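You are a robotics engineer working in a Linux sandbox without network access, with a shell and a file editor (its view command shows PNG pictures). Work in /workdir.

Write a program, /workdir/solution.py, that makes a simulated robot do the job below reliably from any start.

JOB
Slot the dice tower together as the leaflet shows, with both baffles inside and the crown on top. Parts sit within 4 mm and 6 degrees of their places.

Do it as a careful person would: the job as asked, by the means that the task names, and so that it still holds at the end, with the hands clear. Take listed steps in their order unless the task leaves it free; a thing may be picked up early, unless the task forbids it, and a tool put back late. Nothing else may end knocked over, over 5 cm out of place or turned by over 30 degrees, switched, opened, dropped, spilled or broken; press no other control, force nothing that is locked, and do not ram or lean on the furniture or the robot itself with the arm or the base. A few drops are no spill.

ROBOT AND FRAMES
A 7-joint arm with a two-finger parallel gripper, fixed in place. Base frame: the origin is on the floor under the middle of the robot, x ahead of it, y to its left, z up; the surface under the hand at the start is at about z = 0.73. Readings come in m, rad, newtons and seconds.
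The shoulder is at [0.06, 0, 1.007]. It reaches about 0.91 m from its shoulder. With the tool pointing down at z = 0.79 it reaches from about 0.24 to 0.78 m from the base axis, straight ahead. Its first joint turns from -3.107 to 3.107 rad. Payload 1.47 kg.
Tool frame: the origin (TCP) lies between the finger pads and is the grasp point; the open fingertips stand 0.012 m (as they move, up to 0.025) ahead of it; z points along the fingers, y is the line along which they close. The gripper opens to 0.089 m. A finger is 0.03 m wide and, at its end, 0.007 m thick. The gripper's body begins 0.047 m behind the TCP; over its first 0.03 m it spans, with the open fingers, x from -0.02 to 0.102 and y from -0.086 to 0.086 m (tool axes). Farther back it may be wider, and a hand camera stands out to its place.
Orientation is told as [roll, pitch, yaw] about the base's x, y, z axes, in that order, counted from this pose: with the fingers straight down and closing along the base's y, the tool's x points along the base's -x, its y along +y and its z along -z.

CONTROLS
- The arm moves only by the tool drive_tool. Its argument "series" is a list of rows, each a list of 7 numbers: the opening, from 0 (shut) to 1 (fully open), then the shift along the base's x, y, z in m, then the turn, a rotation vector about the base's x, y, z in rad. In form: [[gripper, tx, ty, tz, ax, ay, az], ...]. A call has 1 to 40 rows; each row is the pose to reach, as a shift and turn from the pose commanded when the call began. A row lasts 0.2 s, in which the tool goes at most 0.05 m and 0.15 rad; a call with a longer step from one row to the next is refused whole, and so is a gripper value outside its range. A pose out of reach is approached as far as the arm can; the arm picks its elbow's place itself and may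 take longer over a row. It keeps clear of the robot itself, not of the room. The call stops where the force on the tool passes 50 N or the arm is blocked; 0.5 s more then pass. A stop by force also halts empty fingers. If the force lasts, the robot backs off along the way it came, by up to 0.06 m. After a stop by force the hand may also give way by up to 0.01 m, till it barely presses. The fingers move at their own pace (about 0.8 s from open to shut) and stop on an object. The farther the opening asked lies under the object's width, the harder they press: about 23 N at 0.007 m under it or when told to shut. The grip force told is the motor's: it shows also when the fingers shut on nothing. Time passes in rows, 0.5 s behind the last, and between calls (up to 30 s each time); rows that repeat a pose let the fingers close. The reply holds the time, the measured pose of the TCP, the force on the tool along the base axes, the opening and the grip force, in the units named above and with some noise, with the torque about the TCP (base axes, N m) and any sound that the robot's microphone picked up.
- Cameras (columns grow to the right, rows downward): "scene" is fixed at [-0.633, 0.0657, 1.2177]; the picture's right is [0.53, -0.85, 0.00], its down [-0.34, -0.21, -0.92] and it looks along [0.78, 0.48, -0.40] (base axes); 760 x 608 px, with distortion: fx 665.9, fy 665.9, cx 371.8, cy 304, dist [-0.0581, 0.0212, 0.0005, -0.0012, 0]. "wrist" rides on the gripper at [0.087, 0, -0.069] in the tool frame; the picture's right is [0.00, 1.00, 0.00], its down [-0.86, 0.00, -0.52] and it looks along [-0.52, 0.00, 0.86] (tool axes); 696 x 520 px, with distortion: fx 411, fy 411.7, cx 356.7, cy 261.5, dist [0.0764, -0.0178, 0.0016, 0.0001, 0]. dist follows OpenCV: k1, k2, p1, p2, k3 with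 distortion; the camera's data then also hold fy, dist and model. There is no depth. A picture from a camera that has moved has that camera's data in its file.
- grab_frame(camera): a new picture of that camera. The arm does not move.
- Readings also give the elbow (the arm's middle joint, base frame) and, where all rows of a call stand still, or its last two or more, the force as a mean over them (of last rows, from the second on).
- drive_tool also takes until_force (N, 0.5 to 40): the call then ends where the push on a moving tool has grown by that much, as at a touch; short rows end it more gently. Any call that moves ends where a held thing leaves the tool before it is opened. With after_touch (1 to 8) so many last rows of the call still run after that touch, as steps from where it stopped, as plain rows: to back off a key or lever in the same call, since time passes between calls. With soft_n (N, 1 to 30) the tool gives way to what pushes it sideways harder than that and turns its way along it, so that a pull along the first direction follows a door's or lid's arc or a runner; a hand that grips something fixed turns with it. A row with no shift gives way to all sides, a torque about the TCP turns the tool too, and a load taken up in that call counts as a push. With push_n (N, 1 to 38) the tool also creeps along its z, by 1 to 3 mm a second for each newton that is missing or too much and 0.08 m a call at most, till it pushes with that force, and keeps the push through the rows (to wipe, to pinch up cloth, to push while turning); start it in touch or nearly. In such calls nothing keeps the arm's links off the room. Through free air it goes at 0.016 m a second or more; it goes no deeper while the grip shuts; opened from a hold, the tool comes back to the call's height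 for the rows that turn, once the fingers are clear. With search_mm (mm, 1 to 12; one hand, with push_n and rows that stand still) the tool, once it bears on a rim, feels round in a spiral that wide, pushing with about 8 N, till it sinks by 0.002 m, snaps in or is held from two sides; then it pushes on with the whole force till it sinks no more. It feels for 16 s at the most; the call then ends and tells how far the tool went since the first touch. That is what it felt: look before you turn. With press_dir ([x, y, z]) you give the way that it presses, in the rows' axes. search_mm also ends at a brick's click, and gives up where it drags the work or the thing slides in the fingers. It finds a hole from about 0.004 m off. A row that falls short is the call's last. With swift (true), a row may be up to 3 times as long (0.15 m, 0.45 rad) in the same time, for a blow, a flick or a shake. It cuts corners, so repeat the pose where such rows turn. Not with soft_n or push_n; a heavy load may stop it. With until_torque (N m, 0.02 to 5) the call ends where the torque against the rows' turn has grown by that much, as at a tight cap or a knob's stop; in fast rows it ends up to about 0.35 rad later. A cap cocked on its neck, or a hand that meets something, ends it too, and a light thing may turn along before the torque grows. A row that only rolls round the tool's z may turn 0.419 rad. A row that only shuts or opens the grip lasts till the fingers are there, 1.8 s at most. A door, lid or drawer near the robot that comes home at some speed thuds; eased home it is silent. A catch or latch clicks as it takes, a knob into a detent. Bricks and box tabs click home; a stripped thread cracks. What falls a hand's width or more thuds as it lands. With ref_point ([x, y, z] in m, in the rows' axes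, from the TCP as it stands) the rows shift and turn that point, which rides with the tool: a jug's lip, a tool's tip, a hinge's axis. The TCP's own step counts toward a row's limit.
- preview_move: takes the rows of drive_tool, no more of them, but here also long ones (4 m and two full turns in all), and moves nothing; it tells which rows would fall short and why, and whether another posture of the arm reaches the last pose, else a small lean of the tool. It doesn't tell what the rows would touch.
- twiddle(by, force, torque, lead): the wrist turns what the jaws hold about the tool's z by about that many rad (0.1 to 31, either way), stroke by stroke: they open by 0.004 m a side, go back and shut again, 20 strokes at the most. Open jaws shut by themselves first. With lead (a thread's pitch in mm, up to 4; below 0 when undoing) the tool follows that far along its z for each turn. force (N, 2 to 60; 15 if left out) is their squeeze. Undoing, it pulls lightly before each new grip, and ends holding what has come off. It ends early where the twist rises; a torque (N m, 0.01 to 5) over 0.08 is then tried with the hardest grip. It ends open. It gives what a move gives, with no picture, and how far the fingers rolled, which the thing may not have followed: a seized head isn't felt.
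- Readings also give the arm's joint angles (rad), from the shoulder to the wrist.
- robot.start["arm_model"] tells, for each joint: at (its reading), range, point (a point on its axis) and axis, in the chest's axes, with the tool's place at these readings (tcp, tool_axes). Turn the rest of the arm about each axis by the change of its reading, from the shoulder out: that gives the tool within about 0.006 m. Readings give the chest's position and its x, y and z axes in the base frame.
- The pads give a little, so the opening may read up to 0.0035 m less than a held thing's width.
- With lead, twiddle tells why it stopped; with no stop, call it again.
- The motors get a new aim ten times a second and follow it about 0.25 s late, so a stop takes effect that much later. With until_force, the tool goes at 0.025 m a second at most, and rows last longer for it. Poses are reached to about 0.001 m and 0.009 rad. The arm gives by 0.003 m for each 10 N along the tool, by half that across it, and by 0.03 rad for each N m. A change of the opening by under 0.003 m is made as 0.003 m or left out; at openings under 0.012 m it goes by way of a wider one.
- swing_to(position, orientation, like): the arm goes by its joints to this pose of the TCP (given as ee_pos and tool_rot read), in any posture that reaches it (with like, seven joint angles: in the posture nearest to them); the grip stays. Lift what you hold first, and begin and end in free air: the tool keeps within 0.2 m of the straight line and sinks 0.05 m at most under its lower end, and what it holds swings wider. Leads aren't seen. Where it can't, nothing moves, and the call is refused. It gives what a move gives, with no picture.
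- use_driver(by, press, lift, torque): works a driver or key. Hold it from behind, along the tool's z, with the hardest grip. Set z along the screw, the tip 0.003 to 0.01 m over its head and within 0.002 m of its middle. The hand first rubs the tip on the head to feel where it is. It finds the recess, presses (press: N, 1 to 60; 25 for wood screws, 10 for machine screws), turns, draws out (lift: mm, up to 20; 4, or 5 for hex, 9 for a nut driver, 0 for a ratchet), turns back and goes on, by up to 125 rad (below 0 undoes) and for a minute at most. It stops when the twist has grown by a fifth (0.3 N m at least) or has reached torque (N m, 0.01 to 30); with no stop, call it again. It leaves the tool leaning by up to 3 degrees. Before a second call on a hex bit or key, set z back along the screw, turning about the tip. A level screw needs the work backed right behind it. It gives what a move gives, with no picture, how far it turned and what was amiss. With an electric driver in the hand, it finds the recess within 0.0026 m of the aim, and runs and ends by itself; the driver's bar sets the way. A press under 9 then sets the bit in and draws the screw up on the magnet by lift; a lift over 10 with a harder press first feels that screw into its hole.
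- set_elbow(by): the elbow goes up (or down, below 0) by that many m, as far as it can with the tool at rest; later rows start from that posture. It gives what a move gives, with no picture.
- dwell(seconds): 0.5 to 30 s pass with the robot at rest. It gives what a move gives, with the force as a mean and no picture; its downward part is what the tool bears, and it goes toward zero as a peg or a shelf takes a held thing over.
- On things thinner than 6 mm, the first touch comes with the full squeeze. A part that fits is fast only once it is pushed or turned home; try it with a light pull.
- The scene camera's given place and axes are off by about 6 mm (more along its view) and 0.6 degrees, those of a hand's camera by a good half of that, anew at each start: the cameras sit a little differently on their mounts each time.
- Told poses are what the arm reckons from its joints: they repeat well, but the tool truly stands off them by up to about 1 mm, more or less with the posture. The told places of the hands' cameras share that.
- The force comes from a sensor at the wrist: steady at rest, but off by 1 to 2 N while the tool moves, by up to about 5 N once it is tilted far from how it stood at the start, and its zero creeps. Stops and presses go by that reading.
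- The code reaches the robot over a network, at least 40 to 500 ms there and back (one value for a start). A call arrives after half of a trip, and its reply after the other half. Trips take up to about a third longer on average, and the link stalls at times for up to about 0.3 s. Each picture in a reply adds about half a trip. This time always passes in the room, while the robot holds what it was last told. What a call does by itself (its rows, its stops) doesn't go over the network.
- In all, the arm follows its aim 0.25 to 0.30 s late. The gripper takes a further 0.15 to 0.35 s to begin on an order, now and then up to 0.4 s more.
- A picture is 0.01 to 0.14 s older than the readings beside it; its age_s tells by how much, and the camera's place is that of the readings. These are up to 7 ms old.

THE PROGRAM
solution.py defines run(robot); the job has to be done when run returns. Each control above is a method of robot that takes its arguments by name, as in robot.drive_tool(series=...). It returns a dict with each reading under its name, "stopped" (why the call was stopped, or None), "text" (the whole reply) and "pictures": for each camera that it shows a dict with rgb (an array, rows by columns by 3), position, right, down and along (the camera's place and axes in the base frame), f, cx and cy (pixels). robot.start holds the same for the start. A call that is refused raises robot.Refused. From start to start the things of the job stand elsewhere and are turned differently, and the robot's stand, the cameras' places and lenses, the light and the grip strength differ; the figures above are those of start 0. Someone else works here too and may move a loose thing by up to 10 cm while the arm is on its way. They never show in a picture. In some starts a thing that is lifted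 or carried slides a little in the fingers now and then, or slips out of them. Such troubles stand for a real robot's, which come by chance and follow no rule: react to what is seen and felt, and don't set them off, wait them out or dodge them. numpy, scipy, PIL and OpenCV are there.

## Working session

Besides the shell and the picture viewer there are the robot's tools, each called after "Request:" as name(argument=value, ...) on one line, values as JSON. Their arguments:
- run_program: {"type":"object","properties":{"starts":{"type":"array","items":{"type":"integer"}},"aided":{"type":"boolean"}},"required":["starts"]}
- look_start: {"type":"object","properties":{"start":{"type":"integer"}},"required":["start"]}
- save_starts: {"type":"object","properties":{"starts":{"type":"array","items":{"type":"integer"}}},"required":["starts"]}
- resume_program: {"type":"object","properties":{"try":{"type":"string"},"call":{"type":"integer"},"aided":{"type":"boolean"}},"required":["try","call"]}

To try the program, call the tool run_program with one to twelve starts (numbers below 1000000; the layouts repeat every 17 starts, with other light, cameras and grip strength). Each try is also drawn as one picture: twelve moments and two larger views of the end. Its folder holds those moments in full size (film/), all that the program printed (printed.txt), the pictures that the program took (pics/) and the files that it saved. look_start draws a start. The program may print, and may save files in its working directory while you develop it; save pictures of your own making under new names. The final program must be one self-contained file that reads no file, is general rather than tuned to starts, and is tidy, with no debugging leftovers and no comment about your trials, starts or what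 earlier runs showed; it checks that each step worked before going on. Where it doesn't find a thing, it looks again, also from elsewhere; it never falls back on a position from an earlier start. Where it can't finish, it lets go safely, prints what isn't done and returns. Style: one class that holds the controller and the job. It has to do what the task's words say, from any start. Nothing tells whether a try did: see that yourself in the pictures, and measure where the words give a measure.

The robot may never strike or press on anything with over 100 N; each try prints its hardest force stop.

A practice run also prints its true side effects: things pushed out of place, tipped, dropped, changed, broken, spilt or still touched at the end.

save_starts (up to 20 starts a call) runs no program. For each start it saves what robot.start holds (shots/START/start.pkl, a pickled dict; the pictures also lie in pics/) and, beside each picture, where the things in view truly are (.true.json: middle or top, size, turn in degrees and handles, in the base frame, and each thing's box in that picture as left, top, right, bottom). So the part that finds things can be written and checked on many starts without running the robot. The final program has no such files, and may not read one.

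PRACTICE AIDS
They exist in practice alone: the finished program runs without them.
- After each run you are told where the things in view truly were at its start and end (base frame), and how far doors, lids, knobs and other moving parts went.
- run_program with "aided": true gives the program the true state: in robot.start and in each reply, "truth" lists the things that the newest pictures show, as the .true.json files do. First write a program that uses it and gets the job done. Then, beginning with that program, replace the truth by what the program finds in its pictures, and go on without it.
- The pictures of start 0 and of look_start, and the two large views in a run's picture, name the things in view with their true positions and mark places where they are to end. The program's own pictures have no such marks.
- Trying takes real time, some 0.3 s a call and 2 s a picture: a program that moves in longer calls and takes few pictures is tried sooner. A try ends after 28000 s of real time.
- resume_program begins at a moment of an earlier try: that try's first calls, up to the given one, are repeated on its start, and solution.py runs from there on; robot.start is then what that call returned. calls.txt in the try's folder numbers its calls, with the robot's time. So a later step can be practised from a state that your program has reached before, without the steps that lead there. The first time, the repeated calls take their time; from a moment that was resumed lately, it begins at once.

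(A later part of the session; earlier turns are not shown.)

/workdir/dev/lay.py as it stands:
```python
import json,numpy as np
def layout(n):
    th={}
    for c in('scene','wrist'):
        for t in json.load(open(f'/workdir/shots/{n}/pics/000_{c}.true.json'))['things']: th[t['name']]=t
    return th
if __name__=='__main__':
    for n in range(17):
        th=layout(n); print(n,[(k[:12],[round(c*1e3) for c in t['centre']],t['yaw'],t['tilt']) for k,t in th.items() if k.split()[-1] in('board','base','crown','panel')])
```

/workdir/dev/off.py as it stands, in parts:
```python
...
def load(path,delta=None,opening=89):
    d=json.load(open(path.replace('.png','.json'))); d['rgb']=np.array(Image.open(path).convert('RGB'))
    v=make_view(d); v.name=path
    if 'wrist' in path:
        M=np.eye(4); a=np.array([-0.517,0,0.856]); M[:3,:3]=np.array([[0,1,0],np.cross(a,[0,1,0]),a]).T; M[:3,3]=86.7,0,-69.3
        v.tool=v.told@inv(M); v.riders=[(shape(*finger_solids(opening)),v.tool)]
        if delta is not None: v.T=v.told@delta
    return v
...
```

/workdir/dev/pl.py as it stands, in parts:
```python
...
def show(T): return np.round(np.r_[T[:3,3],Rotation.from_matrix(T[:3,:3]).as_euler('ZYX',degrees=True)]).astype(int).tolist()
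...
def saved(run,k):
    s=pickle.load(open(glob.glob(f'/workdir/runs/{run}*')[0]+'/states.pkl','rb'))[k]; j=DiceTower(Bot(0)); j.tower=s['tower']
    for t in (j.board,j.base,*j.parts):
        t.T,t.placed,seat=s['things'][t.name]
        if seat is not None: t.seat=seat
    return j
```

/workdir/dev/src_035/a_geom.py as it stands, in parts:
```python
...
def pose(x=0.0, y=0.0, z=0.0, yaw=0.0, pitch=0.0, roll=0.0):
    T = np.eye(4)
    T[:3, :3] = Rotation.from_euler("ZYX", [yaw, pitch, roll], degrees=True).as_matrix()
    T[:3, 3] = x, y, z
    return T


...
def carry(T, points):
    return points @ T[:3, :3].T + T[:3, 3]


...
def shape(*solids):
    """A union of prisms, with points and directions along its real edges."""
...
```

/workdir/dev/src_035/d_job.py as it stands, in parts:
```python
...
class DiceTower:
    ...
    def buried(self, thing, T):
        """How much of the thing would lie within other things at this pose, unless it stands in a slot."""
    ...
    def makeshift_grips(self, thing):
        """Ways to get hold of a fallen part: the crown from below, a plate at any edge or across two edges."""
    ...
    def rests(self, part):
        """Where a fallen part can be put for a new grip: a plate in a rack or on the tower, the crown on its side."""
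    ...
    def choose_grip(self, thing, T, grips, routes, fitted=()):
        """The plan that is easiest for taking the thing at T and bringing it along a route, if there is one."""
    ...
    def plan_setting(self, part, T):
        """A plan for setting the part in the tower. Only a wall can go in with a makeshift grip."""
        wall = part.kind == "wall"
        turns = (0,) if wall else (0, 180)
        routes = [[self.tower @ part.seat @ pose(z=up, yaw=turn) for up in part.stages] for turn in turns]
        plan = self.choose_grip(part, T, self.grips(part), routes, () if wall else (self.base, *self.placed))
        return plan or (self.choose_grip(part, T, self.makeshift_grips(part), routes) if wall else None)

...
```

```bash
cd /workdir/dev; cat src/c_arm.py; cat src/y_res.py; cat mk.sh
```

```text
# ---------------------------------------------------------------- the arm's reach and ways

def told_tool(reply):
    T = pose(*np.multiply(reply["ee_pos"], 1e3))
    T[:3, :3] = Rotation.from_euler("xyz", reply["tool_rot"]).as_matrix() @ DOWN
    return T


def pointing_down(T):
    """The tool pose whose fingers run along the pose's -z, with the camera on its -x side."""
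    return T @ pose(pitch=180)


def wrist_of(tools):
    """The middle of the wrist, from the shoulder."""
    return tools[..., :3, 3] - 246.8 * tools[..., :3, 2] - SHOULDER


def reach_margin(tools):
    """How far the tool poses are from a stretched arm, a folded arm, the last joint's stops and the post."""
    axis, wrist = tools[..., :3, 2], wrist_of(tools)
    along = (wrist * axis).sum(-1)
    outward = wrist - along[..., None] * axis
    twist = np.degrees(np.arctan2((tools[..., :3, 1] * outward).sum(-1), (tools[..., :3, 0] * outward).sum(-1)))
    return np.min([648.8 - np.hypot(along, norm(outward, axis=-1) - 76),
                   norm(wrist[..., :2], axis=-1) - 215, 4 * (172 - np.abs(twist)),
                   4 * (130 - np.degrees(np.arctan2(wrist[..., 1], wrist[..., 0])))], axis=0)


def coordinates(tool):
    """Place, heading and lean of the tool; a straight line between two never overturns the wrist."""
    lean = np.cross(-UP, tool[:3, 2])
    lean *= np.degrees(np.arccos(np.clip(-tool[2, 2], -1, 1))) / (norm(lean) + 1e-12)
    camera = heading(Rotation.from_rotvec(-lean, degrees=True).apply(tool[:3, 0]))
    outward = heading(wrist_of(tool))
    return np.r_[tool[:3, 3], outward + wrap(camera - outward), lean[:2]]


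def tools_at(places):
    """The inverse of coordinates, for many."""
    zero = np.zeros(len(places))
    turn = Rotation.from_rotvec(np.c_[places[:, 4:], zero], degrees=True) * Rotation.from_rotvec(
        np.c_[zero, zero, places[:, 3] - 180], degrees=True)
    tools = np.tile(np.eye(4), (len(places), 1, 1))
    tools[:, :3, :3], tools[:, :3, 3] = turn.as_matrix() @ DOWN, places[:, :3]
    return tools


def between(a, b, shift, turn, eased=False):
    """Tool poses from coordinates a (left out) to b, in steps of at most shift and turn."""
    steps = max(norm(b[:3] - a[:3]) / shift, (abs(b[3] - a[3]) + norm(b[4:] - a[4:])) / turn)
    count = int(steps * 1.5 + 2 if eased else steps + 1)
    share = np.arange(1, count + 1) / count
    return tools_at(a + np.outer(share * share * (3 - 2 * share) if eased else share, b - a))


def box_distance(points, box):
    excess = np.maximum(box[0] - points, points - box[1])
    return norm(excess.clip(0), axis=-1) + excess.max(-1).clip(None, 0)


def room(world, obstacles, limit):
    """For each set of points, how near they come to the table or the obstacles."""
    nearest = np.minimum(world[..., 2].min(1) - TABLE, limit)
    for form, T in obstacles:
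        hull = carry(T, np.array(list(itertools.product(*form.hull.T))))
        near = ((world > hull.min(0) - limit) & (world < hull.max(0) + limit)).all(-1)
        if near.any():
            local = carry(inv(T), world[near])
            distance = np.min([box_distance(local, box) for box in form.boxes], axis=0)
            np.minimum.at(nearest, np.nonzero(near)[0], distance)
    return nearest


def clearance(poses, points, obstacles, limit=40.0):
    """For each pose, the room about the points that ride with it."""
    world = points @ poses[:, :3, :3].transpose(0, 2, 1) + poses[:, None, :3, 3]
    return room(world.astype(np.float32), obstacles, limit)


def forearms(tools):
    """Points in the forearm from the wrist's bend on, for each tool pose, with the elbow at its highest."""
    axis, wrist = tools[:, :3, 2], wrist_of(tools)
    toward = -wrist
    for _ in range(2):
        bend = wrist + 76 * unit(np.cross(axis, np.cross(toward, axis)))
        length, back = norm(bend, axis=1, keepdims=True), -unit(bend)
        cosine = ((length ** 2 + 351 ** 2 - 298 ** 2) / (2 * 351 * length)).clip(-1, 1)
        toward = back * cosine + unit(UP - back[:, 2:] * back) * np.sqrt(1 - cosine ** 2)
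    return SHOULDER + np.stack([bend + along * toward for along in (0, 50, 100, 150)], axis=1)


def arm_clearance(tools, points, obstacles, limit=40.0):
    """The room about the points that ride with the tool, and about the forearm, which swings round the post."""
    low = [(form, T) for form, T in obstacles if form.hull[1, 2] < POST_HEIGHT]
    return np.minimum(clearance(tools, points, obstacles, limit),
                      room(forearms(tools), low, limit + FOREARM_RADIUS) - FOREARM_RADIUS)


def find_way(start, goal, points, obstacles, margin, seed=0):
    """Corners of a short way that stays in reach and keeps the margin, or None."""
    random = np.random.default_rng(seed)
    ends = np.array([coordinates(start), coordinates(goal)])
    end_tools = np.array([start, goal])
    end_room = arm_clearance(end_tools, points, obstacles) - 1.5
    least_reach = min(8.0, reach_margin(end_tools).min() - 2)
    nodes = list(ends)
    for end, tool in zip(ends, end_tools):
        for way in (UP, -tool[:3, 2]):
            nodes += [end + np.r_[way * distance, 0, 0, 0] for distance in (25, 60, 110, 170, 240)]
        for _ in range(40):
            nodes.append(end + np.r_[random.normal(0, 70, 2), random.uniform(0, 50), 0, 0, 0])
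    for _ in range(200):
        along, turned = np.clip(random.uniform(-0.2, 1.2, 2), 0, 1)
        node = ends[0] + (ends[1] - ends[0]) * np.repeat([along, turned], 3)
        nodes.append(node + np.r_[random.normal(0, 60, 2), random.uniform(0, 220), 0, 0, 0])
    nodes = np.array(nodes)

    def free(tools):
        from_ends = norm(tools[:, None, :3, 3] - ends[:, :3], axis=2)
        needed = np.minimum(margin, (end_room + 0.2 * (from_ends - 25).clip(0)).min(1))
        return (reach_margin(tools) > least_reach) & (arm_clearance(tools, points, obstacles) > needed)

    if free(between(*ends, 10, 4)).all():
        return ends
    nodes = np.vstack([ends, nodes[2:][free(tools_at(nodes[2:]))]])
    cost = norm((nodes[:, None] - nodes) * [1, 1, 1, 1.5, 3, 3], axis=2) + 40
    checked = set()
    for _ in range(400):
        previous = dijkstra(cost, indices=1, return_predecessors=True)[1]
        route = [0]
        while route[-1] > 1 or len(route) == 1:
            route.append(previous[route[-1]])
        if route[-1] < 0:
            return None
        for i, j in zip(route, route[1:]):
            if (i, j) not in checked and not free(between(nodes[i], nodes[j], 10, 4)).all():
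                cost[i, j] = cost[j, i] = 0
                break
            checked.add((i, j))
        else:
            return nodes[route]
    return None

def run(robot):
    first=robot.start
    pic=robot.grab_frame(camera='wrist')
    bot=_Bot(robot); bot.start=dict(first,pictures=pic['pictures'])
    job=_S['job']=DiceTower(bot)
    _S['names']={id(t.shape):t.name for t in (job.board,job.base,*job.parts)}; _S['names'][id(job.leaflet)]='leaflet'
    things={'board': ([[0.999842, 0.017764, -0.000991, 58.431441], [-0.017765, 0.999842, -0.001143, 456.257343], [0.000971, 0.00116, 0.999999, 738.416913], [0.0, 0.0, 0.0, 1.0]], False, None), 'base': ([[-0.96523, -0.261395, 0.001915, 74.942493], [0.261401, -0.965222, 0.003943, 510.948042], [0.000817, 0.004306, 0.99999, 738.916959], [0.0, 0.0, 0.0, 1.0]], False, None), 'first side wall': ([[-0.965704, -0.259643, -0.000367, 138.298548], [0.259643, -0.965704, 0.0014, 533.884406], [-0.000718, 0.001257, 0.999999, 960.984618], [0.0, 0.0, 0.0, 1.0]], True, [[1.0, -0.0, -0.0, -55.0], [-0.0, 1.0, -0.0, -39.0], [0.0, -0.0, 1.0, 222.0], [0.0, 0.0, 0.0, 1.0]]), 'second side wall': ([[-0.966858, -0.255297, -0.002906, 117.417229], [0.25531, -0.966843, -0.005643, 458.014967], [-0.001369, -0.006198, 0.99998, 960.710448], [0.0, 0.0, 0.0, 1.0]], True, [[1.0, 0.0, 0.0, -55.0], [0.0, 1.0, 0.0, 39.0], [-0.0, 0.0, 1.0, 222.0], [0.0, 0.0, 0.0, 1.0]]), 'upper baffle': ([[-0.261278, 0.550931, 0.792596, 155.942946], [-0.965248, -0.153727, -0.211337, 489.700334], [0.005411, -0.82027, 0.571951, 899.239814], [0.0, 0.0, 0.0, 1.0]], True, [[0.0, -0.573576, -0.819152, -83.959649], [1.0, 0.0, 0.0, 0.0], [0.0, -0.819152, 0.573576, 159.865834], [0.0, 0.0, 0.0, 1.0]]), 'lower baffle': ([[0.018277, -0.99983, -0.002413, -160.939526], [0.999833, 0.018277, -8e-05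, 357.615385], [0.000124, -0.002411, 0.999997, 779.706927], [0.0, 0.0, 0.0, 1.0]], False, [[0.0, -0.573576, 0.819152, -26.040351], [1.0, 0.0, -0.0, 0.0], [-0.0, 0.819152, 0.573576, 111.365834], [0.0, 0.0, 0.0, 1.0]]), 'blue end panel': ([[0.016963, -0.999856, 0.000224, -158.63697], [0.999853, 0.016964, 0.002377, 469.866603], [-0.002381, 0.000184, 0.999997, 925.282456], [0.0, 0.0, 0.0, 1.0]], False, [[0.0, -1.0, 0.0, -90.0], [1.0, 0.0, 0.0, 0.0], [0.0, 0.0, 1.0, 222.0], [0.0, 0.0, 0.0, 1.0]]), 'red end panel': ([[0.024256, -0.999705, 0.001488, 271.390113], [0.999705, 0.024257, 0.000815, 462.102417], [-0.00085, 0.001468, 0.999999, 873.754594], [0.0, 0.0, 0.0, 1.0]], False, [[0.0, -1.0, 0.0, -20.0], [1.0, 0.0, 0.0, 0.0], [0.0, 0.0, 1.0, 222.0], [0.0, 0.0, 0.0, 1.0]]), 'crown': ([[0.656508, -0.754315, -0.002619, 115.057104], [0.754297, 0.656511, -0.005408, 327.07257], [0.005798, 0.001575, 0.999982, 738.481792], [0.0, 0.0, 0.0, 1.0]], False, [[1.0, 0.0, 0.0, -55.0], [0.0, 1.0, 0.0, 0.0], [0.0, 0.0, 1.0, 210.0], [0.0, 0.0, 0.0, 1.0]])}
    for t in (job.board,job.base,*job.parts):
        T,p,s=things[t.name]; t.T=np.array(T); t.placed=p
        if s is not None: t.seat=np.array(s)
    job.tower=np.array([[-0.966284, -0.257473, -0.00164, 74.990951], [0.257476, -0.966282, -0.00212, 510.604043], [-0.001039, -0.002471, 0.999996, 738.937854], [0.0, 0.0, 0.0, 1.0]]); job.mount_error=np.array([[0.999987, 0.002465, -0.004568, 1.042771], [-0.002455, 0.999995, 0.002141, -0.167189], [0.004573, -0.00213, 0.999987, 0.989806], [0.0, 0.0, 0.0, 1.0]])
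    job.opening=0; job.held=job.parts[3]; job.grip=inv(pointing_down(pose(0,0,3,180)))
    _su=DiceTower.survey; _rf=DiceTower.refit
    def su(self):
        if self.rack_colour is None:
            views=[self.snap()]
            racks = carry(self.board.T, np.array([[[x, y, 16] for x in (-175, 175) for y in range(-140, 60, 10)]]))
            self.rack_colour=np.median(np.vstack([sample(view.rgb, project(view, racks))[0][visible(view, racks[0], self.scenery())] for view in views]),axis=0); print(self.rack_colour)
        _su(self)
    DiceTower.survey=su
    _as=DiceTower.assemble
    def first(self):
        DiceTower.assemble=_as
        part=self.held; self.travel(self.tower @ part.seat @ pose(z=part.stages[0] + 8) @ inv(self.grip))
        print('arrived',self.reply['joint angles']); raise Setback('test')
    DiceTower.assemble=first
    job.run()
#!/bin/bash
cd /workdir/dev/src
if [ "$1" = final ]; then cat a_geom.py b_vision.py c_arm.py d_job.py > /workdir/solution.py
else cat a_geom.py b_vision.py c_arm.py d_job.py z_dev.py $1 > /workdir/solution.py; fi
python3 -m py_compile /workdir/solution.py && rm -rf /workdir/__pycache__
```

```bash
cd /workdir; grep -n "SETBACK\|guess blue\|> drag\|> examine\|> search" runs/035_start80/log.txt | cut -c1-170 | sed -n 1,45p; cat dev/fv.py; cat dev/pl.py | head -30; cat dev/src/z_dev.py | sed -n 1,103p
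```

```text
30:     guess blue end panel fit52.. 87 -> [-186.3, 591.8, 925.4, 87.4, 0.2, 0.0]
322:!! SETBACK the blue end panel slipped out of the fingers
350:     guess blue end panel fit276.. 17 -> None
357:     guess blue end panel fit278.. 15 -> None
358:> search blue end panel cpu 109
359:     guess blue end panel fit280.. 80 80 80 80 80 80 44 29 67 80 -> [136.1, 773.7, 739.1, 131.5, 12.8, 103.3]
360:> examine blue end panel cpu 114
365:     guess blue end panel fit300.. 80 67 67 80 -> [136.4, 773.8, 739.0, 131.4, 12.7, 103.2]
392:> drag blue end panel cpu 122
406:> examine blue end panel cpu 127
411:     guess blue end panel fit316.. 71 52 56 72 -> [117.0, 770.1, 736.8, -57.5, -11.9, -103.2]
412:!! SETBACK the blue end panel can't be taken where it lies
444:     guess blue end panel fit370.. 82 -> [117.9, 770.8, 738.2, -57.7, -11.6, -102.1]
471:> drag blue end panel cpu 161
485:> examine blue end panel cpu 166
490:     guess blue end panel fit380.. 18 21 16 23 -> None
491:!! SETBACK the blue end panel has tipped or turned
520:> search blue end panel cpu 191
521:     guess blue end panel fit434.. 84 84 40 74 83 45 84 33 37 25 -> [51.5, 764.6, 741.4, 109.7, 0.7, 90.1]
522:> examine blue end panel cpu 196
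526:     guess blue end panel fit454.. 79 67 68 79 -> [51.7, 764.7, 741.2, -70.3, -0.6, -90.0]
553:> drag blue end panel cpu 205
565:> examine blue end panel cpu 206
570:     guess blue end panel fit470.. 39 41 38 37 -> None
571:!! SETBACK the blue end panel has tipped or turned
601:> search blue end panel cpu 235
602:     guess blue end panel fit524.. 85 85 85 41 86 85 85 85 70 36 -> [45.8, 764.7, 740.8, -70.5, -0.8, -90.2]
603:> examine blue end panel cpu 239
607:     guess blue end panel fit544.. 81 67 67 81 -> [45.9, 764.8, 740.7, 109.4, 0.7, 90.2]
634:> drag blue end panel cpu 248
648:> examine blue end panel cpu 249
653:     guess blue end panel fit560.. 78 75 73 79 -> [102.9, 754.5, 744.0, 105.6, 1.9, 88.6]
654:!! SETBACK the blue end panel can't be taken where it lies
686:     guess blue end panel fit614.. 88 -> [102.5, 753.6, 741.9, 105.5, 0.9, 90.0]
713:> drag blue end panel cpu 283
727:> examine blue end panel cpu 284
732:     guess blue end panel fit624.. 50 53 53 44 -> None
733:!! SETBACK the blue end panel has tipped or turned
763:> search blue end panel cpu 315
764:     guess blue end panel fit678.. 84 84 84 40 84 76 52 69 84 84 -> [50.9, 753.0, 740.9, -73.3, -0.9, -90.1]
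765:> examine blue end panel cpu 321
770:     guess blue end panel fit698.. 77 64 64 77 -> [50.7, 753.4, 740.2, 106.6, 0.7, 90.1]
797:> drag blue end panel cpu 332
811:> examine blue end panel cpu 332
816:     guess blue end panel fit714.. 16 22 23 17 -> None
# view saved fits: fv.py RUN k [k...]   (k = fit index; append r to redo the fit with the present code)
import pickle,os
exec(open('/workdir/dev/off.py').read())
SH={'board':board_shape(),'base':base_shape(),'crown':crown_shape(),'blue end panel':panel_shape(187),'red end panel':panel_shape(135),'leaflet':shape(block(-330,330,220,450,0,130))}
for a in('left','right','first','second'): SH[a+' side wall']=wall_shape()
for a in('upper','lower'): SH[a+' baffle']=baffle_shape()
_c={}
def pic(run,w):
    files=[f for f in sorted(glob.glob(run+'/pics/*.png')) if '/000_' not in f]
    d=lambda f:norm(np.array(json.load(open(f.replace('.png','.json')))['position'])*1e3-w['told'][:3,3])
    off=len(files)-_c[run].get('pics',len(files))
    i=w['n']-1+off
    return files[min(range(len(files)),key=lambda j:abs(j-i)+10*d(files[j]))]
def getfit(run,k):
    run=glob.glob(f'/workdir/runs/{run}*')[0]
    if run not in _c: _c[run]=pickle.load(open(run+'/fits.pkl','rb'))
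    f=dict(_c[run]['fits'][k]); V=[]
    for w in f['views']:
        v=load(pic(run,w)); v.T=w['T']; v.tool=w['tool']; v.riders=w['riders']; V.append(v)
    f['views']=V
    for key in('parts','others'): f[key]=[(SH[n],T) for n,T in f[key] if n]
    return f
if __name__=='__main__':
    ims=[]
    for k in sys.argv[2:]:
        f=getfit(sys.argv[1],int(k.rstrip('r'))); M=f['motion']
        if k.endswith('r'):
            r=fit(f['parts'],f['frame'],f['views'],f['spread'],f['others'],**f['kw']); M=r.motion
            print(k,round(r.share,2),r.count,np.round(step_of(inv(f['frame'])@M@f['frame']),2))
        for v in f['views']: ims.append(overlay(v,[(s,M@T) for s,T in f['parts']],f['others'],sc=3,crop=True))
    n=len(ims); sheet(ims,'/workdir/pics/a.png',*((n,900,800) if n<=2 else (3,640,600) if n!=4 else (2,850,640)))
# offline planning on hand-made or saved states
import sys; sys.argv,ARGS=sys.argv[:1],sys.argv[1:]
exec(open('/workdir/dev/mock.py').read().split("def go(")[0])
import glob
def show(T): return np.round(np.r_[T[:3,3],Rotation.from_matrix(T[:3,:3]).as_euler('ZYX',degrees=True)]).astype(int).tolist()
def make(board,base,placed,crown=None):
    j=DiceTower(Bot(0)); j.board.T=pose(*board); j.base.T=j.tower=pose(*base)
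    j.crown.T=pose(*crown) if crown else j.board.T@pose(0,-130)
    for i,p in enumerate(j.parts):
        p.placed=i<placed
        if p.placed: p.T=j.base.T@p.seat
        elif p is not j.crown: p.T=j.board.T@p.home
    return j
def saved(run,k):
    s=pickle.load(open(glob.glob(f'/workdir/runs/{run}*')[0]+'/states.pkl','rb'))[k]; j=DiceTower(Bot(0)); j.tower=s['tower']
    for t in (j.board,j.base,*j.parts):
        t.T,t.placed,seat=s['things'][t.name]
        if seat is not None: t.seat=seat
    return j



# ================= development trailer =================
import warnings; warnings.simplefilter('ignore')
import time as _time, pickle as _pickle, traceback as _tb, re as _re
_S = dict(n=0, pics=0, fits=[], t0=_time.process_time(), log=None, truth=None)
def _p(*a):
    if _S['log'] is None: _S['log']=open('log.txt','w')
    print(*a,file=_S['log'],flush=True)
def _show(T): return np.round(np.r_[T[:3,3],Rotation.from_matrix(T[:3,:3]).as_euler('ZYX',degrees=True)],1).tolist()
def _swivel(r):
    T=told_tool(r); w=T[:3,3]-246.8*T[:3,2]-SHOULDER; e=np.array(r['elbow'])*1e3-SHOULDER
    return -cross2(w[:2]/norm(w[:2]),e[:2])
class _Bot:
    def __init__(s, r): s.r=r; s.start=r.start; s.Refused=r.Refused
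    def __getattr__(s, k):
        f=getattr(s.r,k)
        def g(**kw):
            _S['n']+=1
            try: r=f(**kw)
            except s.Refused as e:
                _p('  REFUSED',k,str(e)[:300]); raise
            if k=='grab_frame':
                _S['pics']+=1
                for p in r['pictures'].values(): p['n']=_S['pics']
                if r.get('truth'):
                    t=r['truth']; t=t['things'] if isinstance(t,dict) else t
                    now={(x['name'][:11],*[round(c*1e3) for c in x['centre']],x.get('yaw'),x.get('tilt')) for x in t if 'centre' in x}
                    new=now-(_S['truth'] or set()); _S['truth']=now|(_S['truth'] or set())
                    if new: _p('   truth',sorted(new,key=str))
            elif k=='preview_move': _p(f"  #{_S['n']} preview {r['text'][-300:]}")
            else:
                extra=' '.join(l for l in r['text'].split('\n') if (':' not in l[:16] or 'reach' in l or 'sound' in l) and not l.startswith('joints allow'))
                _p(f"  #{_S['n']} t{r['clock']:.0f} {k if k!='drive_tool' else len(kw['series'])} {kw.get('until_force','')} {np.round(np.array(r['ee_pos'])*1e3,1).tolist()} F{r['ft_force']} w{r['width']*1e3:.1f} J{np.round(r['joint angles'],1).tolist()} sw{_swivel(r):.0f}".replace(', ',' '), r['stopped'] or '', extra[:150])
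            return r
        return g
_make_view=make_view
def make_view(p):
    v=_make_view(p); v.n=p.get('n',0); return v
_fit=fit
def fit(parts,frame,views,spread,others=(),**kw):
    r=_fit(parts,frame,views,spread,others,**kw)
    st=[f.name for f in _tb.extract_stack()[:-1] if f.name not in('refit','g','<listcomp>','<genexpr>')]
    names=[_S['names'].get(id(f),'?') for f,_ in parts]
    if st[-1] not in ('best_guess','measure_load'): _p(f"    fit{len(_S['fits'])} {st[-1]} {'+'.join(n[:8] for n in names)} v{[v.n for v in views]} share {r.share:.2f} n {r.count} step {np.round(step_of(inv(frame)@r.motion@frame),2).tolist()}".replace(', ',' '))
    _S['fits'].append(dict(parts=[(_S['names'].get(id(f)),T) for f,T in parts],others=[(_S['names'].get(id(f)),T) for f,T in others],frame=frame,spread=spread,motion=r.motion,kw=kw,
        share=r.share,fn=st[-1],views=[dict(n=v.n,T=v.T,told=v.told,tool=v.tool,riders=v.riders) for v in views]))
    return r
_hand_eye=hand_eye
def hand_eye(*a):
    r=_hand_eye(*a); _p('    hand_eye',np.round(step_of(r),2).tolist()); return r
def _wrap(name,after=None):
    f=getattr(DiceTower,name,None)
    if f is None: return
    def g(self,*a,**k):
        _p(f"> {name}",*[x.name for x in a if hasattr(x,'kind')],f"cpu {_time.process_time()-_S['t0']:.0f}")
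        r=f(self,*a,**k)
        if after: after(self,r,a)
        return r
    setattr(DiceTower,name,g)
def _state(s,r=None,a=None):
    for t in (s.board,s.base,*s.parts):
        if t.T is not None and (t.placed or t.kind in('board','base','crown')): _p('     ',t.name,np.round(step_of(inv(s.base.T@t.seat)@t.T),1).tolist() if t.placed else _show(t.T))
for _n in ('survey','inspect_tower'): _wrap(_n,_state)
_tk=DiceTower.take
def _t(s,thing,plan):
    _p('     plan cost %.0f grasp'%plan.cost,_show(plan.grasp),'tool',np.round(coordinates(thing.T@plan.grasp)).tolist(),'->',np.round(coordinates(plan.route[-1]@plan.grasp)).tolist(),'out',plan.out[:3,3].round().tolist()); return _tk(s,thing,plan)
DiceTower.take=_t
_bg=DiceTower.best_guess
def _b(s,thing,guesses,views,*a,**kw):
    k=len(_S['fits']); r=_bg(s,thing,guesses,views,*a,**kw)
    _p(f'     guess {thing.name} fit{k}..',' '.join('%.0f'%(100*f['share']) for f in _S['fits'][k+1::2]),'->',_show(thing.T) if r else None); return r
DiceTower.best_guess=_b
for _n in ('site_base','take','set_part','let_go','align','insert','set_down','straighten','regroup','search','retrieve','examine','put_back','drag','push_home'): _wrap(_n)
_ml=DiceTower.measure_load
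def _m(self,view):
    g=self.grip; k=len(_S['fits']); _ml(self,view); e=step_of(inv(g)@self.grip)
    _p(f"     load fit{k}..",' '.join('%.0f'%(100*f['share']) for f in _S['fits'][k:]),'change',np.round(e,1).tolist(),'centre',np.round(carry(view.tool@self.grip,self.held.shape.hull.mean(0))).tolist())
DiceTower.measure_load=_m
_drive=DiceTower.drive
def _d(self,tools,**k):
    r=_drive(self,tools,**k); e=step_of(inv(tools[-1])@self.tool)
    if k or not r or norm(e[:3])>1.2: _p('     arrived' if r else '     NOT ARRIVED',np.round(e,2).tolist())
    return r
DiceTower.drive=_d
_si=Setback.__init__
def _s2(self,*a):
    _p('!! SETBACK',*a); _si(self,*a); j=_S.get('job')
    if j:
        _S.setdefault('states',[]).append(dict(why=a,tower=j.tower,things={t.name:(t.T,t.placed,getattr(t,'seat',None)) for t in (j.board,j.base,*j.parts)}))
        _pickle.dump(_S['states'],open('states.pkl','wb'))
Setback.__init__=_s2
def run(robot):
    job=_S['job']=DiceTower(_Bot(robot))
    _S['names']={id(t.shape):t.name for t in (job.board,job.base,*job.parts)}; _S['names'][id(job.leaflet)]='leaflet'
    try: getattr(job,'main',job.run)()
    except Exception:
        _p(_tb.format_exc()); print(_tb.format_exc()[-100:])
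        job.robot.grab_frame(camera='wrist'); job.robot.grab_frame(camera='scene')
    finally:
        _pickle.dump(dict(pics=_S['pics'],fits=_S['fits'],mount=job.mount,err=job.mount_error),open('fits.pkl','wb'))
        print('cpu %.0f calls %d pics %d'%(_time.process_time()-_S['t0'],_S['n'],_S['pics']))
```

View /workdir/runs/035_start80/film.png

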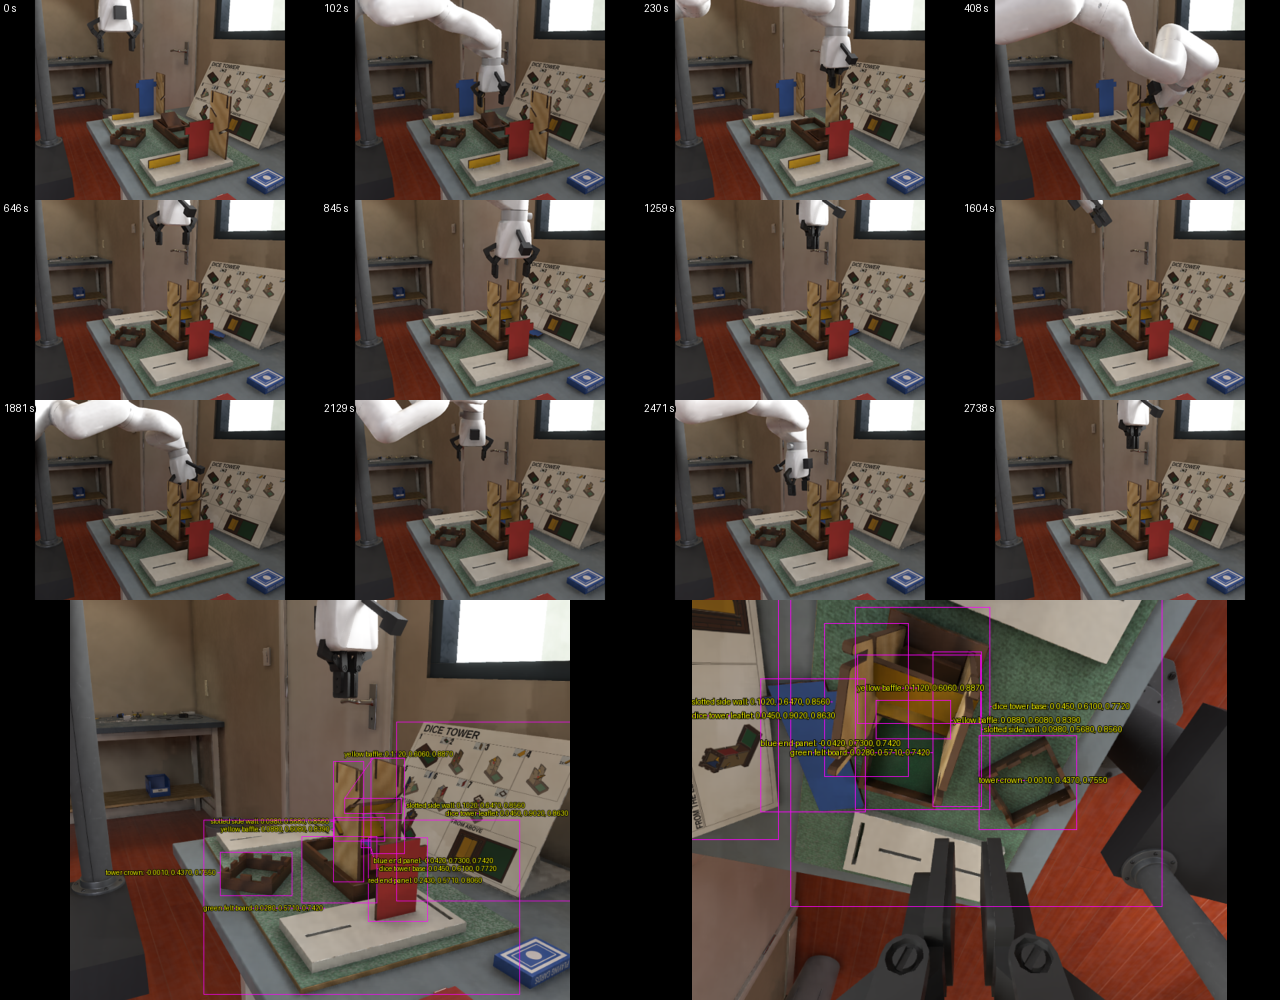

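```bash
cd /workdir; sed -n 296,325p runs/035_start80/log.txt | cut -c1-200; cat > dev/u1.py <<'E'
exec(open('/workdir/dev/pl.py').read())
import time
S=pickle.load(open('/workdir/runs/035_start80/states.pkl','rb'))
for k,s in enumerate(S):
    T=s['things']['blue end panel'][0]
    print(k,s['why'],None if T is None else show(T@pose(z=-93)))
j=saved('035_start80',-2)
p=j.parts[4]
t=time.time()
routes = [[pose(z=35) @ T, T] for T in j.rests(p) if j.plan_setting(p, T)]
print(len(routes),[show(r[-1]) for r in routes],time.time()-t)
grips=j.makeshift_grips(p)
mid=carry(p.T,p.shape.hull.mean(0)); print(mid)
for y in range(740,560,-20):
    row=''
    for x in range(-200,260,20):
        T=pose(x-mid[0],y-mid[1])@p.T
        if j.buried(p,T)>0: row+=' #'; continue
        row+=' o' if j.choose_grip(p,T,grips,routes) else ' .'
    print(y,row,flush=True)
E
cd dev; timeout 550 python3 u1.py
```

```text
    fit219 inspect_tower lower ba v[55 56] share 0.76 n 127 step [0.41 1.64 1.3 0.02 0.15 0.1]
      board [29.8, 571.3, 738.2, -2.7, 0.0, 0.0]
      base [45.0, 610.4, 738.8, 177.6, -0.1, -0.0]
      first side wall [0.3, -1.0, -0.6, 0.3, -0.0, -0.0]
      second side wall [0.3, 0.2, -0.7, -0.1, -0.1, -0.2]
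      upper baffle [-0.0, -0.4, 0.1, 0.6, -0.0, -0.1]
      lower baffle [0.4, 1.6, 1.3, 0.0, 0.1, 0.1]
      crown [-1.7, 437.6, 738.3, 137.4, -0.1, 0.1]
> set_part blue end panel cpu 79
> take blue end panel cpu 79
     plan cost 28 grasp [0.0, 0.0, -22.4, -0.0, -8.0, 180.0] tool [-186.0, 592.0, 903.0, 87.0, 8.0, -0.0] -> [135.0, 607.0, 938.0, 87.0, 8.0, -0.0] out [0.0, 0.0, 30.0]
  #190 t524 6  [100.1 559.7 1096.7] F[-0.2 0.7 0.0] w0.0 J[1.1 0.4 0.6 1.3 -0.2 1.6 0.9] sw37  
  #191 t526 swing_to  [100.8 560.1 1096.9] F[-0.3 0.7 0.2] w0.0 J[0.8 0.5 1.1 1.2 -0.5 1.6 1.1] sw76  
  #192 t528 3  [100.2 559.9 1096.5] F[-0.5 0.3 -0.1] w16.0 J[0.8 0.5 1.1 1.2 -0.5 1.6 1.1] sw76  
  #193 t531 13  [-187.2 582.6 966.9] F[-0.6 0.4 0.0] w16.0 J[1.3 0.7 1.1 1.4 -0.8 1.3 0.9] sw111  
    fit220 approach blue end v[57] share 0.85 n 128 step [0.04 0.23 -0.04 0.17 -0.0 -0.14]
  #195 t533 3  [-187.1 583.6 960.7] F[-0.4 0.4 -0.1] w16.0 J[1.3 0.7 1.1 1.4 -0.8 1.3 0.9] sw112  
  #196 t536 12 5 [-187.3 590.5 909.8] F[-0.3 0.4 -0.3] w16.0 J[1.3 0.8 1.0 1.5 -0.8 1.2 0.9] sw117  
     arrived [-0.35, -0.65, 0.05, -0.07, 0.19, 0.1]
  #197 t538 6 5 [-186.6 591.9 903.4] F[-0.2 0.3 -0.2] w16.0 J[1.3 0.8 1.0 1.5 -0.8 1.2 0.9] sw117  
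     arrived [0.2, 0.01, -0.41, -0.07, 0.07, 0.1]
  #198 t539 3  [-186.3 592.1 903.5] F[0.3 0.4 0.1] w6.1 J[1.3 0.8 1.0 1.5 -0.8 1.2 0.9] sw117  
  #199 t542 10  [-186.7 592.3 933.1] F[-0.2 0.6 -0.5] w6.1 J[1.3 0.8 1.1 1.4 -0.8 1.2 0.9] sw114  
     load fit221.. 79 77 56 51 44 40 35 38 81 change [-0.1, -0.2, -0.3, -0.1, -0.5, -0.1] centre [-187.0, 591.0, 862.0]
  #202 t550 27  [19.6 562.1 1160.5] F[-0.5 0.2 0.0] w0.0 J[0.8 0.5 1.3 1.2 -0.6 1.7 0.4] sw82 stopped in row 16: the held thing left the tool; the commanded pose is now the measured one stopped in row
  #203 t551 dwell  [19.5 562.1 1160.5] F[-0.3 0.4 -0.2] w0.0 J[0.8 0.5 1.3 1.2 -0.6 1.7 0.4] sw81  
!! SETBACK the blue end panel slipped out of the fingers
> regroup cpu 82
> put_back cpu 82
  #204 t553 3  [19.5 562.2 1160.5] F[-0.1 0.5 -0.5] w9.9 J[0.8 0.5 1.3 1.2 -0.6 1.7 0.4] sw81  
0 ('the blue end panel slipped out of the fingers',) [-187, 592, 832, 87, 0, 0]
1 ("the blue end panel can't be taken where it lies",) [38, 725, 757, -57, -12, -103]
2 ('the blue end panel has tipped or turned',) None
3 ('the blue end panel has tipped or turned',) None
4 ("the blue end panel can't be taken where it lies",) [13, 729, 742, 106, 2, 89]
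5 ('the blue end panel has tipped or turned',) None
6 ('the blue end panel has tipped or turned',) None
7 ('the blue end panel has tipped or turned',) None
8 ("the blue end panel can't be taken where it lies",) [-16, 726, 741, 109, 3, 88]
9 ('the blue end panel has tipped or turned',) None
10 ("the blue end panel can't be taken where it lies",) [-21, 726, 740, 111, 1, 88]
11 ('the blue end panel has tipped or turned',) None
12 ("the blue end panel can't be taken where it lies",) [-24, 725, 742, 111, 1, 88]
13 ('the blue end panel has tipped or turned',) None
12 [[-189, 591, 926, 87, 0, 0], [-189, 591, 926, -93, 0, 0], [36, 521, 964, -42, 0, 90], [36, 521, 964, 138, 0, -90], [63, 503, 964, -22, 0, 90], [63, 503, 964, 158, 0, -90], [95, 496, 964, -2, 0, 90], [95, 496, 964, 178, 0, -90], [127, 501, 964, 18, 0, 90], [127, 501, 964, -162, 0, -90], [156, 516, 964, 38, 0, 90], [156, 516, 964, -142, 0, -90]] 1.873460054397583
[-24.08709559 724.59165888 741.58204938]
740  # # # # # # # # # # # # # # # # # # # # # # #
720  # # # # # # # # # # # # # # # # # # # # # # #
700  # # # # # # # # # # # # # # # # # # # # # # #
680  # # # # # # # # # # # # # # # # # # # # # # #
660  # # # # # # # # # # # # # # # # # # # # # # #
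640  # # # # # # # # # # # # # # # # # # # # # # #
620  # # # # # # # # # # # # # # # # # # # # # # #
600  # # # # # # # # # # # # # # # # # # # # # # #
580  # # # # # # # # # # # # # # # # # # # # # # #
```

```bash
cd /workdir; cat > dev/u1.py <<'E'
exec(open('/workdir/dev/pl.py').read())
import time
j=saved('035_start80',-2)
p=j.parts[4]
routes = [[pose(z=35) @ T, T] for T in j.rests(p) if j.plan_setting(p, T)]
grips=j.makeshift_grips(p)
mid=carry(p.T,p.shape.hull.mean(0)); print(mid,j.buried(p,p.T))
for yaw in (111,87):
  T0=pose(0,0,742,yaw,0,90)@pose(*-p.shape.hull.mean(0))
  print(yaw)
  for y in range(740,560,-20):
    row=''
    for x in range(-200,260,20):
        T=pose(x,y)@T0
        if j.buried(p,T)>0: row+=' #'; continue
        row+=' o' if j.choose_grip(p,T,grips,routes) else ' .'
    print(y,row,flush=True)
E
cd dev; timeout 550 python3 u1.py; grep -n "def board_shape" -A14 src/a_geom.py;  grep -n "def panel_shape" -A10 src/a_geom.py; grep -n "def hand_solids" -B14 -A26 src/a_geom.py; grep -n "^[A-Z_, ]* =" src/a_geom.py
```

```text
[-24.08709559 724.59165888 741.58204938] 0.02
111
740  . . # # . . . . . . . . . . . . . . . . . . .
720  # # # # # # # # . . # # # # # # # # # # # # .
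700  # # # # # # # # # # # # # # # # # # # # # # #
680  # # # # # # # # # # # # # # # # # # # # # # #
660  # # # # # # # # # # # # # # # # # # # # # # #
640  # # # # # # # # # # # # # # # # # # # # # # #
620  # # # # # # # # # # # # # # # # # # # # # # #
600  # # # # # # # # # # # # # # # # # # # # # # #
580  # # # # # # # # # # # # # # # # # # # # # # #
87
740  . . . . . . . . . . . . . . . . . . . . . . .
720  # . . # # . . . . . . . . . . . . . . . . . .
700  # # # # # # # # # # # # # # # # # # # # # # #
680  # # # # # # # # # # # # # # # # # # # # # # #
660  # # # # # # # # # # # # # # # # # # # # # # #
640  # # # # # # # # # # # # # # # # # # # # # # #
620  # # # # # # # # # # # # # # # # # # # # # # #
600  # # # # # # # # # # # # # # # # # # # # # # #
580  # # # # # # # # # # # # # # # # # # # # # # #
203:def board_shape():
204-    return shape(block(-300, 300, -180, 180, -9, 0), block(-275, -155, -155, 95, 0, 16),
205-                 block(155, 275, -155, 95, 0, 16))
206-
207-
208-def fingertip(opening):
209-    """How far the fingertips stand ahead of the tool's origin."""
210-    return 26 - 13 * (opening / 89) ** 2
211-
212-
213-def finger_solids(opening):
214-    pad, tip = opening / 2, fingertip(opening)
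215-    links = ((16, pad, pad + 7, tip - 39, tip), (16, pad + 7, pad + 15, tip - 39, tip - 11),
216-             (16, pad + 2, pad + 21, -50, tip - 39), (8, pad + 21, pad + 31, -50, tip - 48),
217-             (8, pad + 31, 55 + pad * 0.7, -62, tip - 58))
178:def panel_shape(height):
179-    return shape(block(-35.6, 35.6, -3, 3, -12, 0), block(-49, 49, -3, 3, -36, -12),
180-                 block(-35.6, 35.6, -3, 3, -height, -36))
181-
182-
183-def baffle_shape():
184-    half = [(49, 0), (49, -24), (35.6, -24), (35.6, -39), (32.6, -42)]
185-    return shape(prism("xz", mirrored(half), -3, 3))
186-
187-
188-def base_shape():
208-def fingertip(opening):
209-    """How far the fingertips stand ahead of the tool's origin."""
210-    return 26 - 13 * (opening / 89) ** 2
211-
212-
213-def finger_solids(opening):
214-    pad, tip = opening / 2, fingertip(opening)
215-    links = ((16, pad, pad + 7, tip - 39, tip), (16, pad + 7, pad + 15, tip - 39, tip - 11),
216-             (16, pad + 2, pad + 21, -50, tip - 39), (8, pad + 21, pad + 31, -50, tip - 48),
217-             (8, pad + 31, 55 + pad * 0.7, -62, tip - 58))
218-    return [block(-x, x, *sorted((side * y0, side * y1)), z0, z1)
219-            for side in (-1, 1) for x, y0, y1, z0, z1 in links]
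220-
221-
222:def hand_solids(opening):
223-    """The gripper with its camera, and the wrist behind it, in the tool's frame."""
224-    return finger_solids(opening) + [
225-        block(-29, 29, -54, 54, -85, -45), block(-35, 35, -53, 53, -150, -85),
226-        block(-58, -36, -18, 18, -122, -78), block(76, 112, -14, 14, -102, -63),
227-        block(36, 90, -6, 6, -135, -98), block(-42, 42, -42, 42, -290, -150)]
228-
229-
230-@functools.cache
231-def hand_points(opening):
232-    """Points all over the hand; those on the fingers' ends lie closer than a plate is thick."""
233-    return np.vstack([skin([bounds(solid)], 5 if solid.high > 0 else 11) for solid in hand_solids(opening)])
18:TABLE, FELT = 730.0, 739.0
19:SHOULDER = np.array([60.0, 0.0, 1007.0])
20:POST, POST_HEIGHT = (-105.0, 175.0), 900.0
21:FOREARM_RADIUS = 68.0
22:DOWN = np.diag([-1.0, 1.0, -1.0])
23:UP = np.array([0.0, 0.0, 1.0])
24:MOST_SETBACKS = 14
25:SLOPE = 35.0
26:DRAG_LEANS = ((0, 0), (20, 0), (-20, 0), (40, 0), (-40, 0), (0, 20), (0, -20), (0, 40), (0, -40))
27:TOWER_X, WALL_Y, GROOVE_Z, WALL_HEIGHT = -55.0, 39.0, 12.0, 210.0
28:SLOT_ENDS = {-1: (-9.3, 134.1), 1: (9.3, 85.6)}
30:BIRCH, WALNUT, YELLOW = (0.07, 0.125, 0.36, 1.25), (0.10, 0.07, 0.03, 0.6), (0.09, 0.38, 0.15, 1.3)
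31:BLUE, RED = (-0.19, -0.28, 0.1, 1.2), (0.39, 0.03, 0.1, 1.1)
37:    T = np.eye(4)
45:    T = pose(*step[:3])
```

```bash
cd /workdir; tail -22 runs/035_start75/log.txt | cut -c1-160; grep -n "held up" -B12 runs/035_start81/log.txt | cut -c1-260; tail -3 runs/035_start75/printed.txt
```

```text
  #326 t854 3  [191.8 574.9 986.7] F[0.5 0.4 1.0] w16.0 J[1.4 0.4 -0.1 1.4 0.0 1.3 -0.0] sw-6  
  #327 t858 15  [192.0 575.0 1052.3] F[0.4 0.5 0.8] w16.0 J[1.4 0.4 -0.1 1.2 0.0 1.5 0.0] sw-5  
> inspect_tower cpu 94
  #328 t865 30  [194.0 504.9 1036.7] F[0.1 0.3 0.6] w16.0 J[1.5 0.0 -0.3 1.8 0.2 1.2 2.2] sw-4  
  #330 t871 25  [243.4 605.3 1033.2] F[0.3 0.0 1.2] w16.0 J[1.2 0.6 -0.1 1.1 0.4 1.5 0.3] sw-10  
    fit380 inspect_tower base v[100 101] share 0.84 n 660 step [-0.12 -0.12 -0.15 0.0 -0.0 -0.16]
    fit381 inspect_tower second s v[100 101] share 0.83 n 311 step [1.04 0.07 1.52 0.11 0.19 -0.1]
    fit382 inspect_tower second s v[100 101] share 0.91 n 266 step [1.5 0.99 1.32 -0.12 0.52 -0.13]
    fit383 inspect_tower lower ba v[100 101] share 0.73 n 73 step [1.39 -2.66 2.91 -0.01 -0.04 -0.07]
    fit384 inspect_tower lower ba v[100 101] share 0.70 n 66 step [-0.55 -0.31 2.04 -0.01 -0.14 -0.02]
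    fit385 inspect_tower blue end v[100 101] share 0.80 n 169 step [1.04 -1.32 -0.18 0.43 -0.04 0.17]
    fit386 inspect_tower red end  v[100 101] share 0.69 n 115 step [1.88 0.64 1.63 -0.24 -0.21 0.06]
    fit387 inspect_tower crown v[100 101] share 0.56 n 705 step [0.21 -0.83 0.63 -0.0 -0.57 -0.06]
      board [73.7, 559.9, 739.0, -0.4, -0.0, -0.0]
      base [89.7, 599.1, 738.3, 165.8, -0.3, 0.2]
      first side wall [1.0, 0.1, 1.5, 0.1, 0.2, -0.1]
      second side wall [1.5, 1.0, 1.3, -0.1, 0.5, -0.1]
      upper baffle [1.4, -2.7, 2.9, -0.0, -0.0, -0.1]
      lower baffle [-0.6, -0.3, 2.0, -0.0, -0.1, -0.0]
      blue end panel [1.0, -1.3, -0.2, 0.4, -0.0, 0.2]
      red end panel [1.9, 0.6, 1.6, -0.2, -0.2, 0.1]
      crown [0.2, -0.8, 0.6, -0.0, -0.6, -0.1]
456-> put_back cpu 118
457-  #267 t794 3  [-55.5 522.4 941.1] F[0.6 -0.4 0.2] w9.9 J[1.5 0.3 0.4 1.8 -0.1 1.1 -1.1] sw21  
458-  #268 t797 12  [-54.8 522.2 991.0] F[0.4 -0.2 0.3] w9.9 J[1.4 0.2 0.4 1.7 -0.1 1.2 -1.1] sw18  
459-  #269 t800 9  [100.1 560.4 1096.6] F[0.5 -0.2 0.3] w9.9 J[1.3 0.3 0.3 1.3 -0.1 1.6 -1.4] sw17  
460-  #270 t801 swing_to  [100.1 560.6 1096.3] F[0.5 0.1 0.4] w9.9 J[1.4 0.3 0.1 1.3 -0.0 1.6 -1.4] sw7  
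461-> survey cpu 118
462-  #271 t803 3  [100.2 560.6 1096.2] F[0.5 0.3 0.2] w88.8 J[1.4 0.3 0.1 1.3 -0.0 1.6 -1.4] sw7  
463-  #272 t812 40  [222.1 596.5 1031.3] F[0.4 0.0 0.6] w88.8 J[1.7 0.6 -0.4 1.1 -0.0 1.5 1.6] sw-30  
464-  #274 t815 8  [99.5 560.3 1097.7] F[0.4 0.2 0.7] w88.8 J[1.8 0.3 -0.3 1.3 0.1 1.6 1.4] sw-20  
465-  #275 t818 swing_to  [99.5 560.6 1098.1] F[0.8 0.6 0.3] w88.8 J[0.9 0.4 0.9 1.2 -0.3 1.6 1.7] sw57  
466-  #276 t822 24  [1.6 523.3 1153.1] F[0.6 0.2 0.3] w88.8 J[0.8 -0.4 0.8 2.0 0.2 0.9 0.3] sw-81 stopped in row 21: the arm was blocked (arm near the robot's body); the commanded pose is now the measured one stopped in row 21: the arm was blocked (arm near th
467-     NOT ARRIVED [-0.16, 8.93, 7.16, -0.15, -2.91, 6.93]
468:!! SETBACK the arm was held up on its way
Not done: the upper baffle is 4 mm and 0 degrees off its place
cpu 95 calls 331 pics 101
```

```bash
cd /workdir/dev; cat mock.py | head -70; cat mk2.sh
```

```text
import sys,pickle,time; sys.path.insert(0,'/workdir/dev')
for f in ('a_geom','b_vision','c_arm','d_job'): exec(compile(open(f'/workdir/dev/src/{f}.py').read(),f,'exec'),globals())
from lay import layout
class Bot:
    def __init__(s,n):
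        s.start=pickle.load(open(f'/workdir/shots/{n}/start.pkl','rb')); s.T=told_tool(s.start); s.w=.089; s.rows=0; s.calls=0; s.minreach=99; s.pics=0; s.job=None
        s.M=inv(s.T)@make_view(s.start['pictures']['wrist']).told
    def rep(s): return {'ee_pos':s.T[:3,3]/1e3,'tool_rot':Rotation.from_matrix(s.T[:3,:3]@DOWN).as_euler('xyz'),'width':s.w,'stopped':None,'joint angles':getattr(s,'J',[0]*7),'ft_force':[0,0,0],'wrist_torque':[0,0,0],'text':''}
    def drive_tool(s,series,**k):
        S=np.array(series); assert len(S)<=40; s.rows+=len(S); s.calls+=1
        P=np.vstack([np.zeros(7),S]); assert norm(np.diff(P[:,1:4],axis=0),axis=1).max()<=.05
        R=Rotation.from_rotvec(P[:,4:]); assert (R[1:]*R[:-1].inv()).magnitude().max()<=.15,(R[1:]*R[:-1].inv()).magnitude().max()
        T=s.T.copy(); T[:3,3]+=S[-1,1:4]*1e3; T[:3,:3]=R[-1].as_matrix()@T[:3,:3]; s.T=T; s.minreach=min(s.minreach,reach_margin(T))
        s.w=S[-1,0]*.089 if S[-1,0]>0 else (.065 if s.w>.06 else .006)
        return s.rep()
    def swing_to(s,**k): s.calls+=1; s.J=k['like']; return s.rep()
    def grab_frame(s,camera):
        if camera=='scene': return {'pictures':s.start['pictures']}
        s.pics+=1; C=s.T@s.M; p=dict(s.start['pictures']['wrist']); p.update(position=C[:3,3]/1e3,right=C[:3,0],down=C[:3,1],along=C[:3,2]); return {'pictures':{'wrist':p}}
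def fit(parts,*a,**k): return SimpleNamespace(motion=np.eye(4),share=1,count=500)
def hand_eye(v): return np.eye(4)
def truth(n):
    th=layout(n); P=lambda t,z=739:pose(t['centre'][0]*1e3,t['centre'][1]*1e3,z,t['yaw'])
    B=P(th['green felt board']) if 'green felt board' in th else (P(th['red end panel'])@pose(-215,-10) if 'red end panel' in th else P(th['blue end panel'])@pose(215,-10))
    return B,(P(th['dice tower base']) if 'dice tower base' in th else B@pose(0,55)),(P(th['tower crown']) if 'tower crown' in th else B@pose(0,-110,0,20))
def go(n,verbose=False,B=None):
    B,Tb,Tc=B or truth(n); bot=Bot(n); job=DiceTower(bot); global best_places
    job.rough_board=lambda:B[:3,3]; best_places=lambda *a:[(1,B)]
    def find(t,v):
        if t.kind in('base','crown'): t.T=Tb if t is job.base else Tc
        return True
    job.locate=job.locate_plate=find; cg=job.take; G=[]
    def choose(t,p):
        G.append(f'{np.degrees(np.arccos(-p.grasp[2,2])):.0f}/{p.grasp[2,3]:.0f}/{norm(p.out[:3,3]):.0f}'); cg(t,p)
    job.take=choose; t=time.time()
    try: job.assemble(); res='ok'
    except Setback as e:
        res=str(e)+' '+str([p.name for p in job.parts if p.placed][-1:])
        if verbose: raise
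    f=lambda T:np.round([*(inv(B)@T)[:2,3],heading((inv(B)@T)[:3,0])]).astype(int).tolist()
    print(n,res,'base',f(Tb),'->',f(job.base.T),'crown',f(Tc),'ease %.0f'%job.building_ease(job.base.T) if res!='ok' else '','leans',*G,'rows',bot.rows,'calls',bot.calls,'pics',bot.pics,'reach %.0f cpu %.0f'%(bot.minreach,time.time()-t),flush=True)
if __name__=='__main__':
    for n in (map(int,sys.argv[1:]) if sys.argv[1:] else range(17)): go(n,len(sys.argv)==2)
#!/bin/bash
cd /workdir/dev; export OMP_NUM_THREADS=1 OPENBLAS_NUM_THREADS=1
(python3 mock.py 0 1 2 3 4 5 6 7 8 > /tmp/m1 2>&1 & python3 mock.py 9 10 11 12 13 14 15 16 > /tmp/m2 2>&1; wait); cat /tmp/m1 /tmp/m2
```

```bash
cd /workdir; for r in runs/035_start*; do awk '/^> survey/{n++} n==1&&/swing_to/{c++} /^> site_base/{exit} END{printf "%d ",c}' $r/log.txt; done; echo; grep -h -o "sw-[0-9]*" runs/035_start*/log.txt runs/025_start*/log.txt | sort -t- -k2 -n | uniq -c | tail -12; grep -c "near the robot" runs/0[123]*/log.txt | grep -v ":0"
```

```text
2 1 1 2 0 0 0 2 1 0 2 2 
      3 sw-81
      5 sw-82
      1 sw-86
      3 sw-88
      1 sw-91
      1 sw-92
      1 sw-94
      1 sw-96
      1 sw-98
      1 sw-101
      1 sw-106
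      1 sw-111
runs/014_start26/log.txt:2
runs/022_start41/log.txt:3
runs/035_start81/log.txt:1
```

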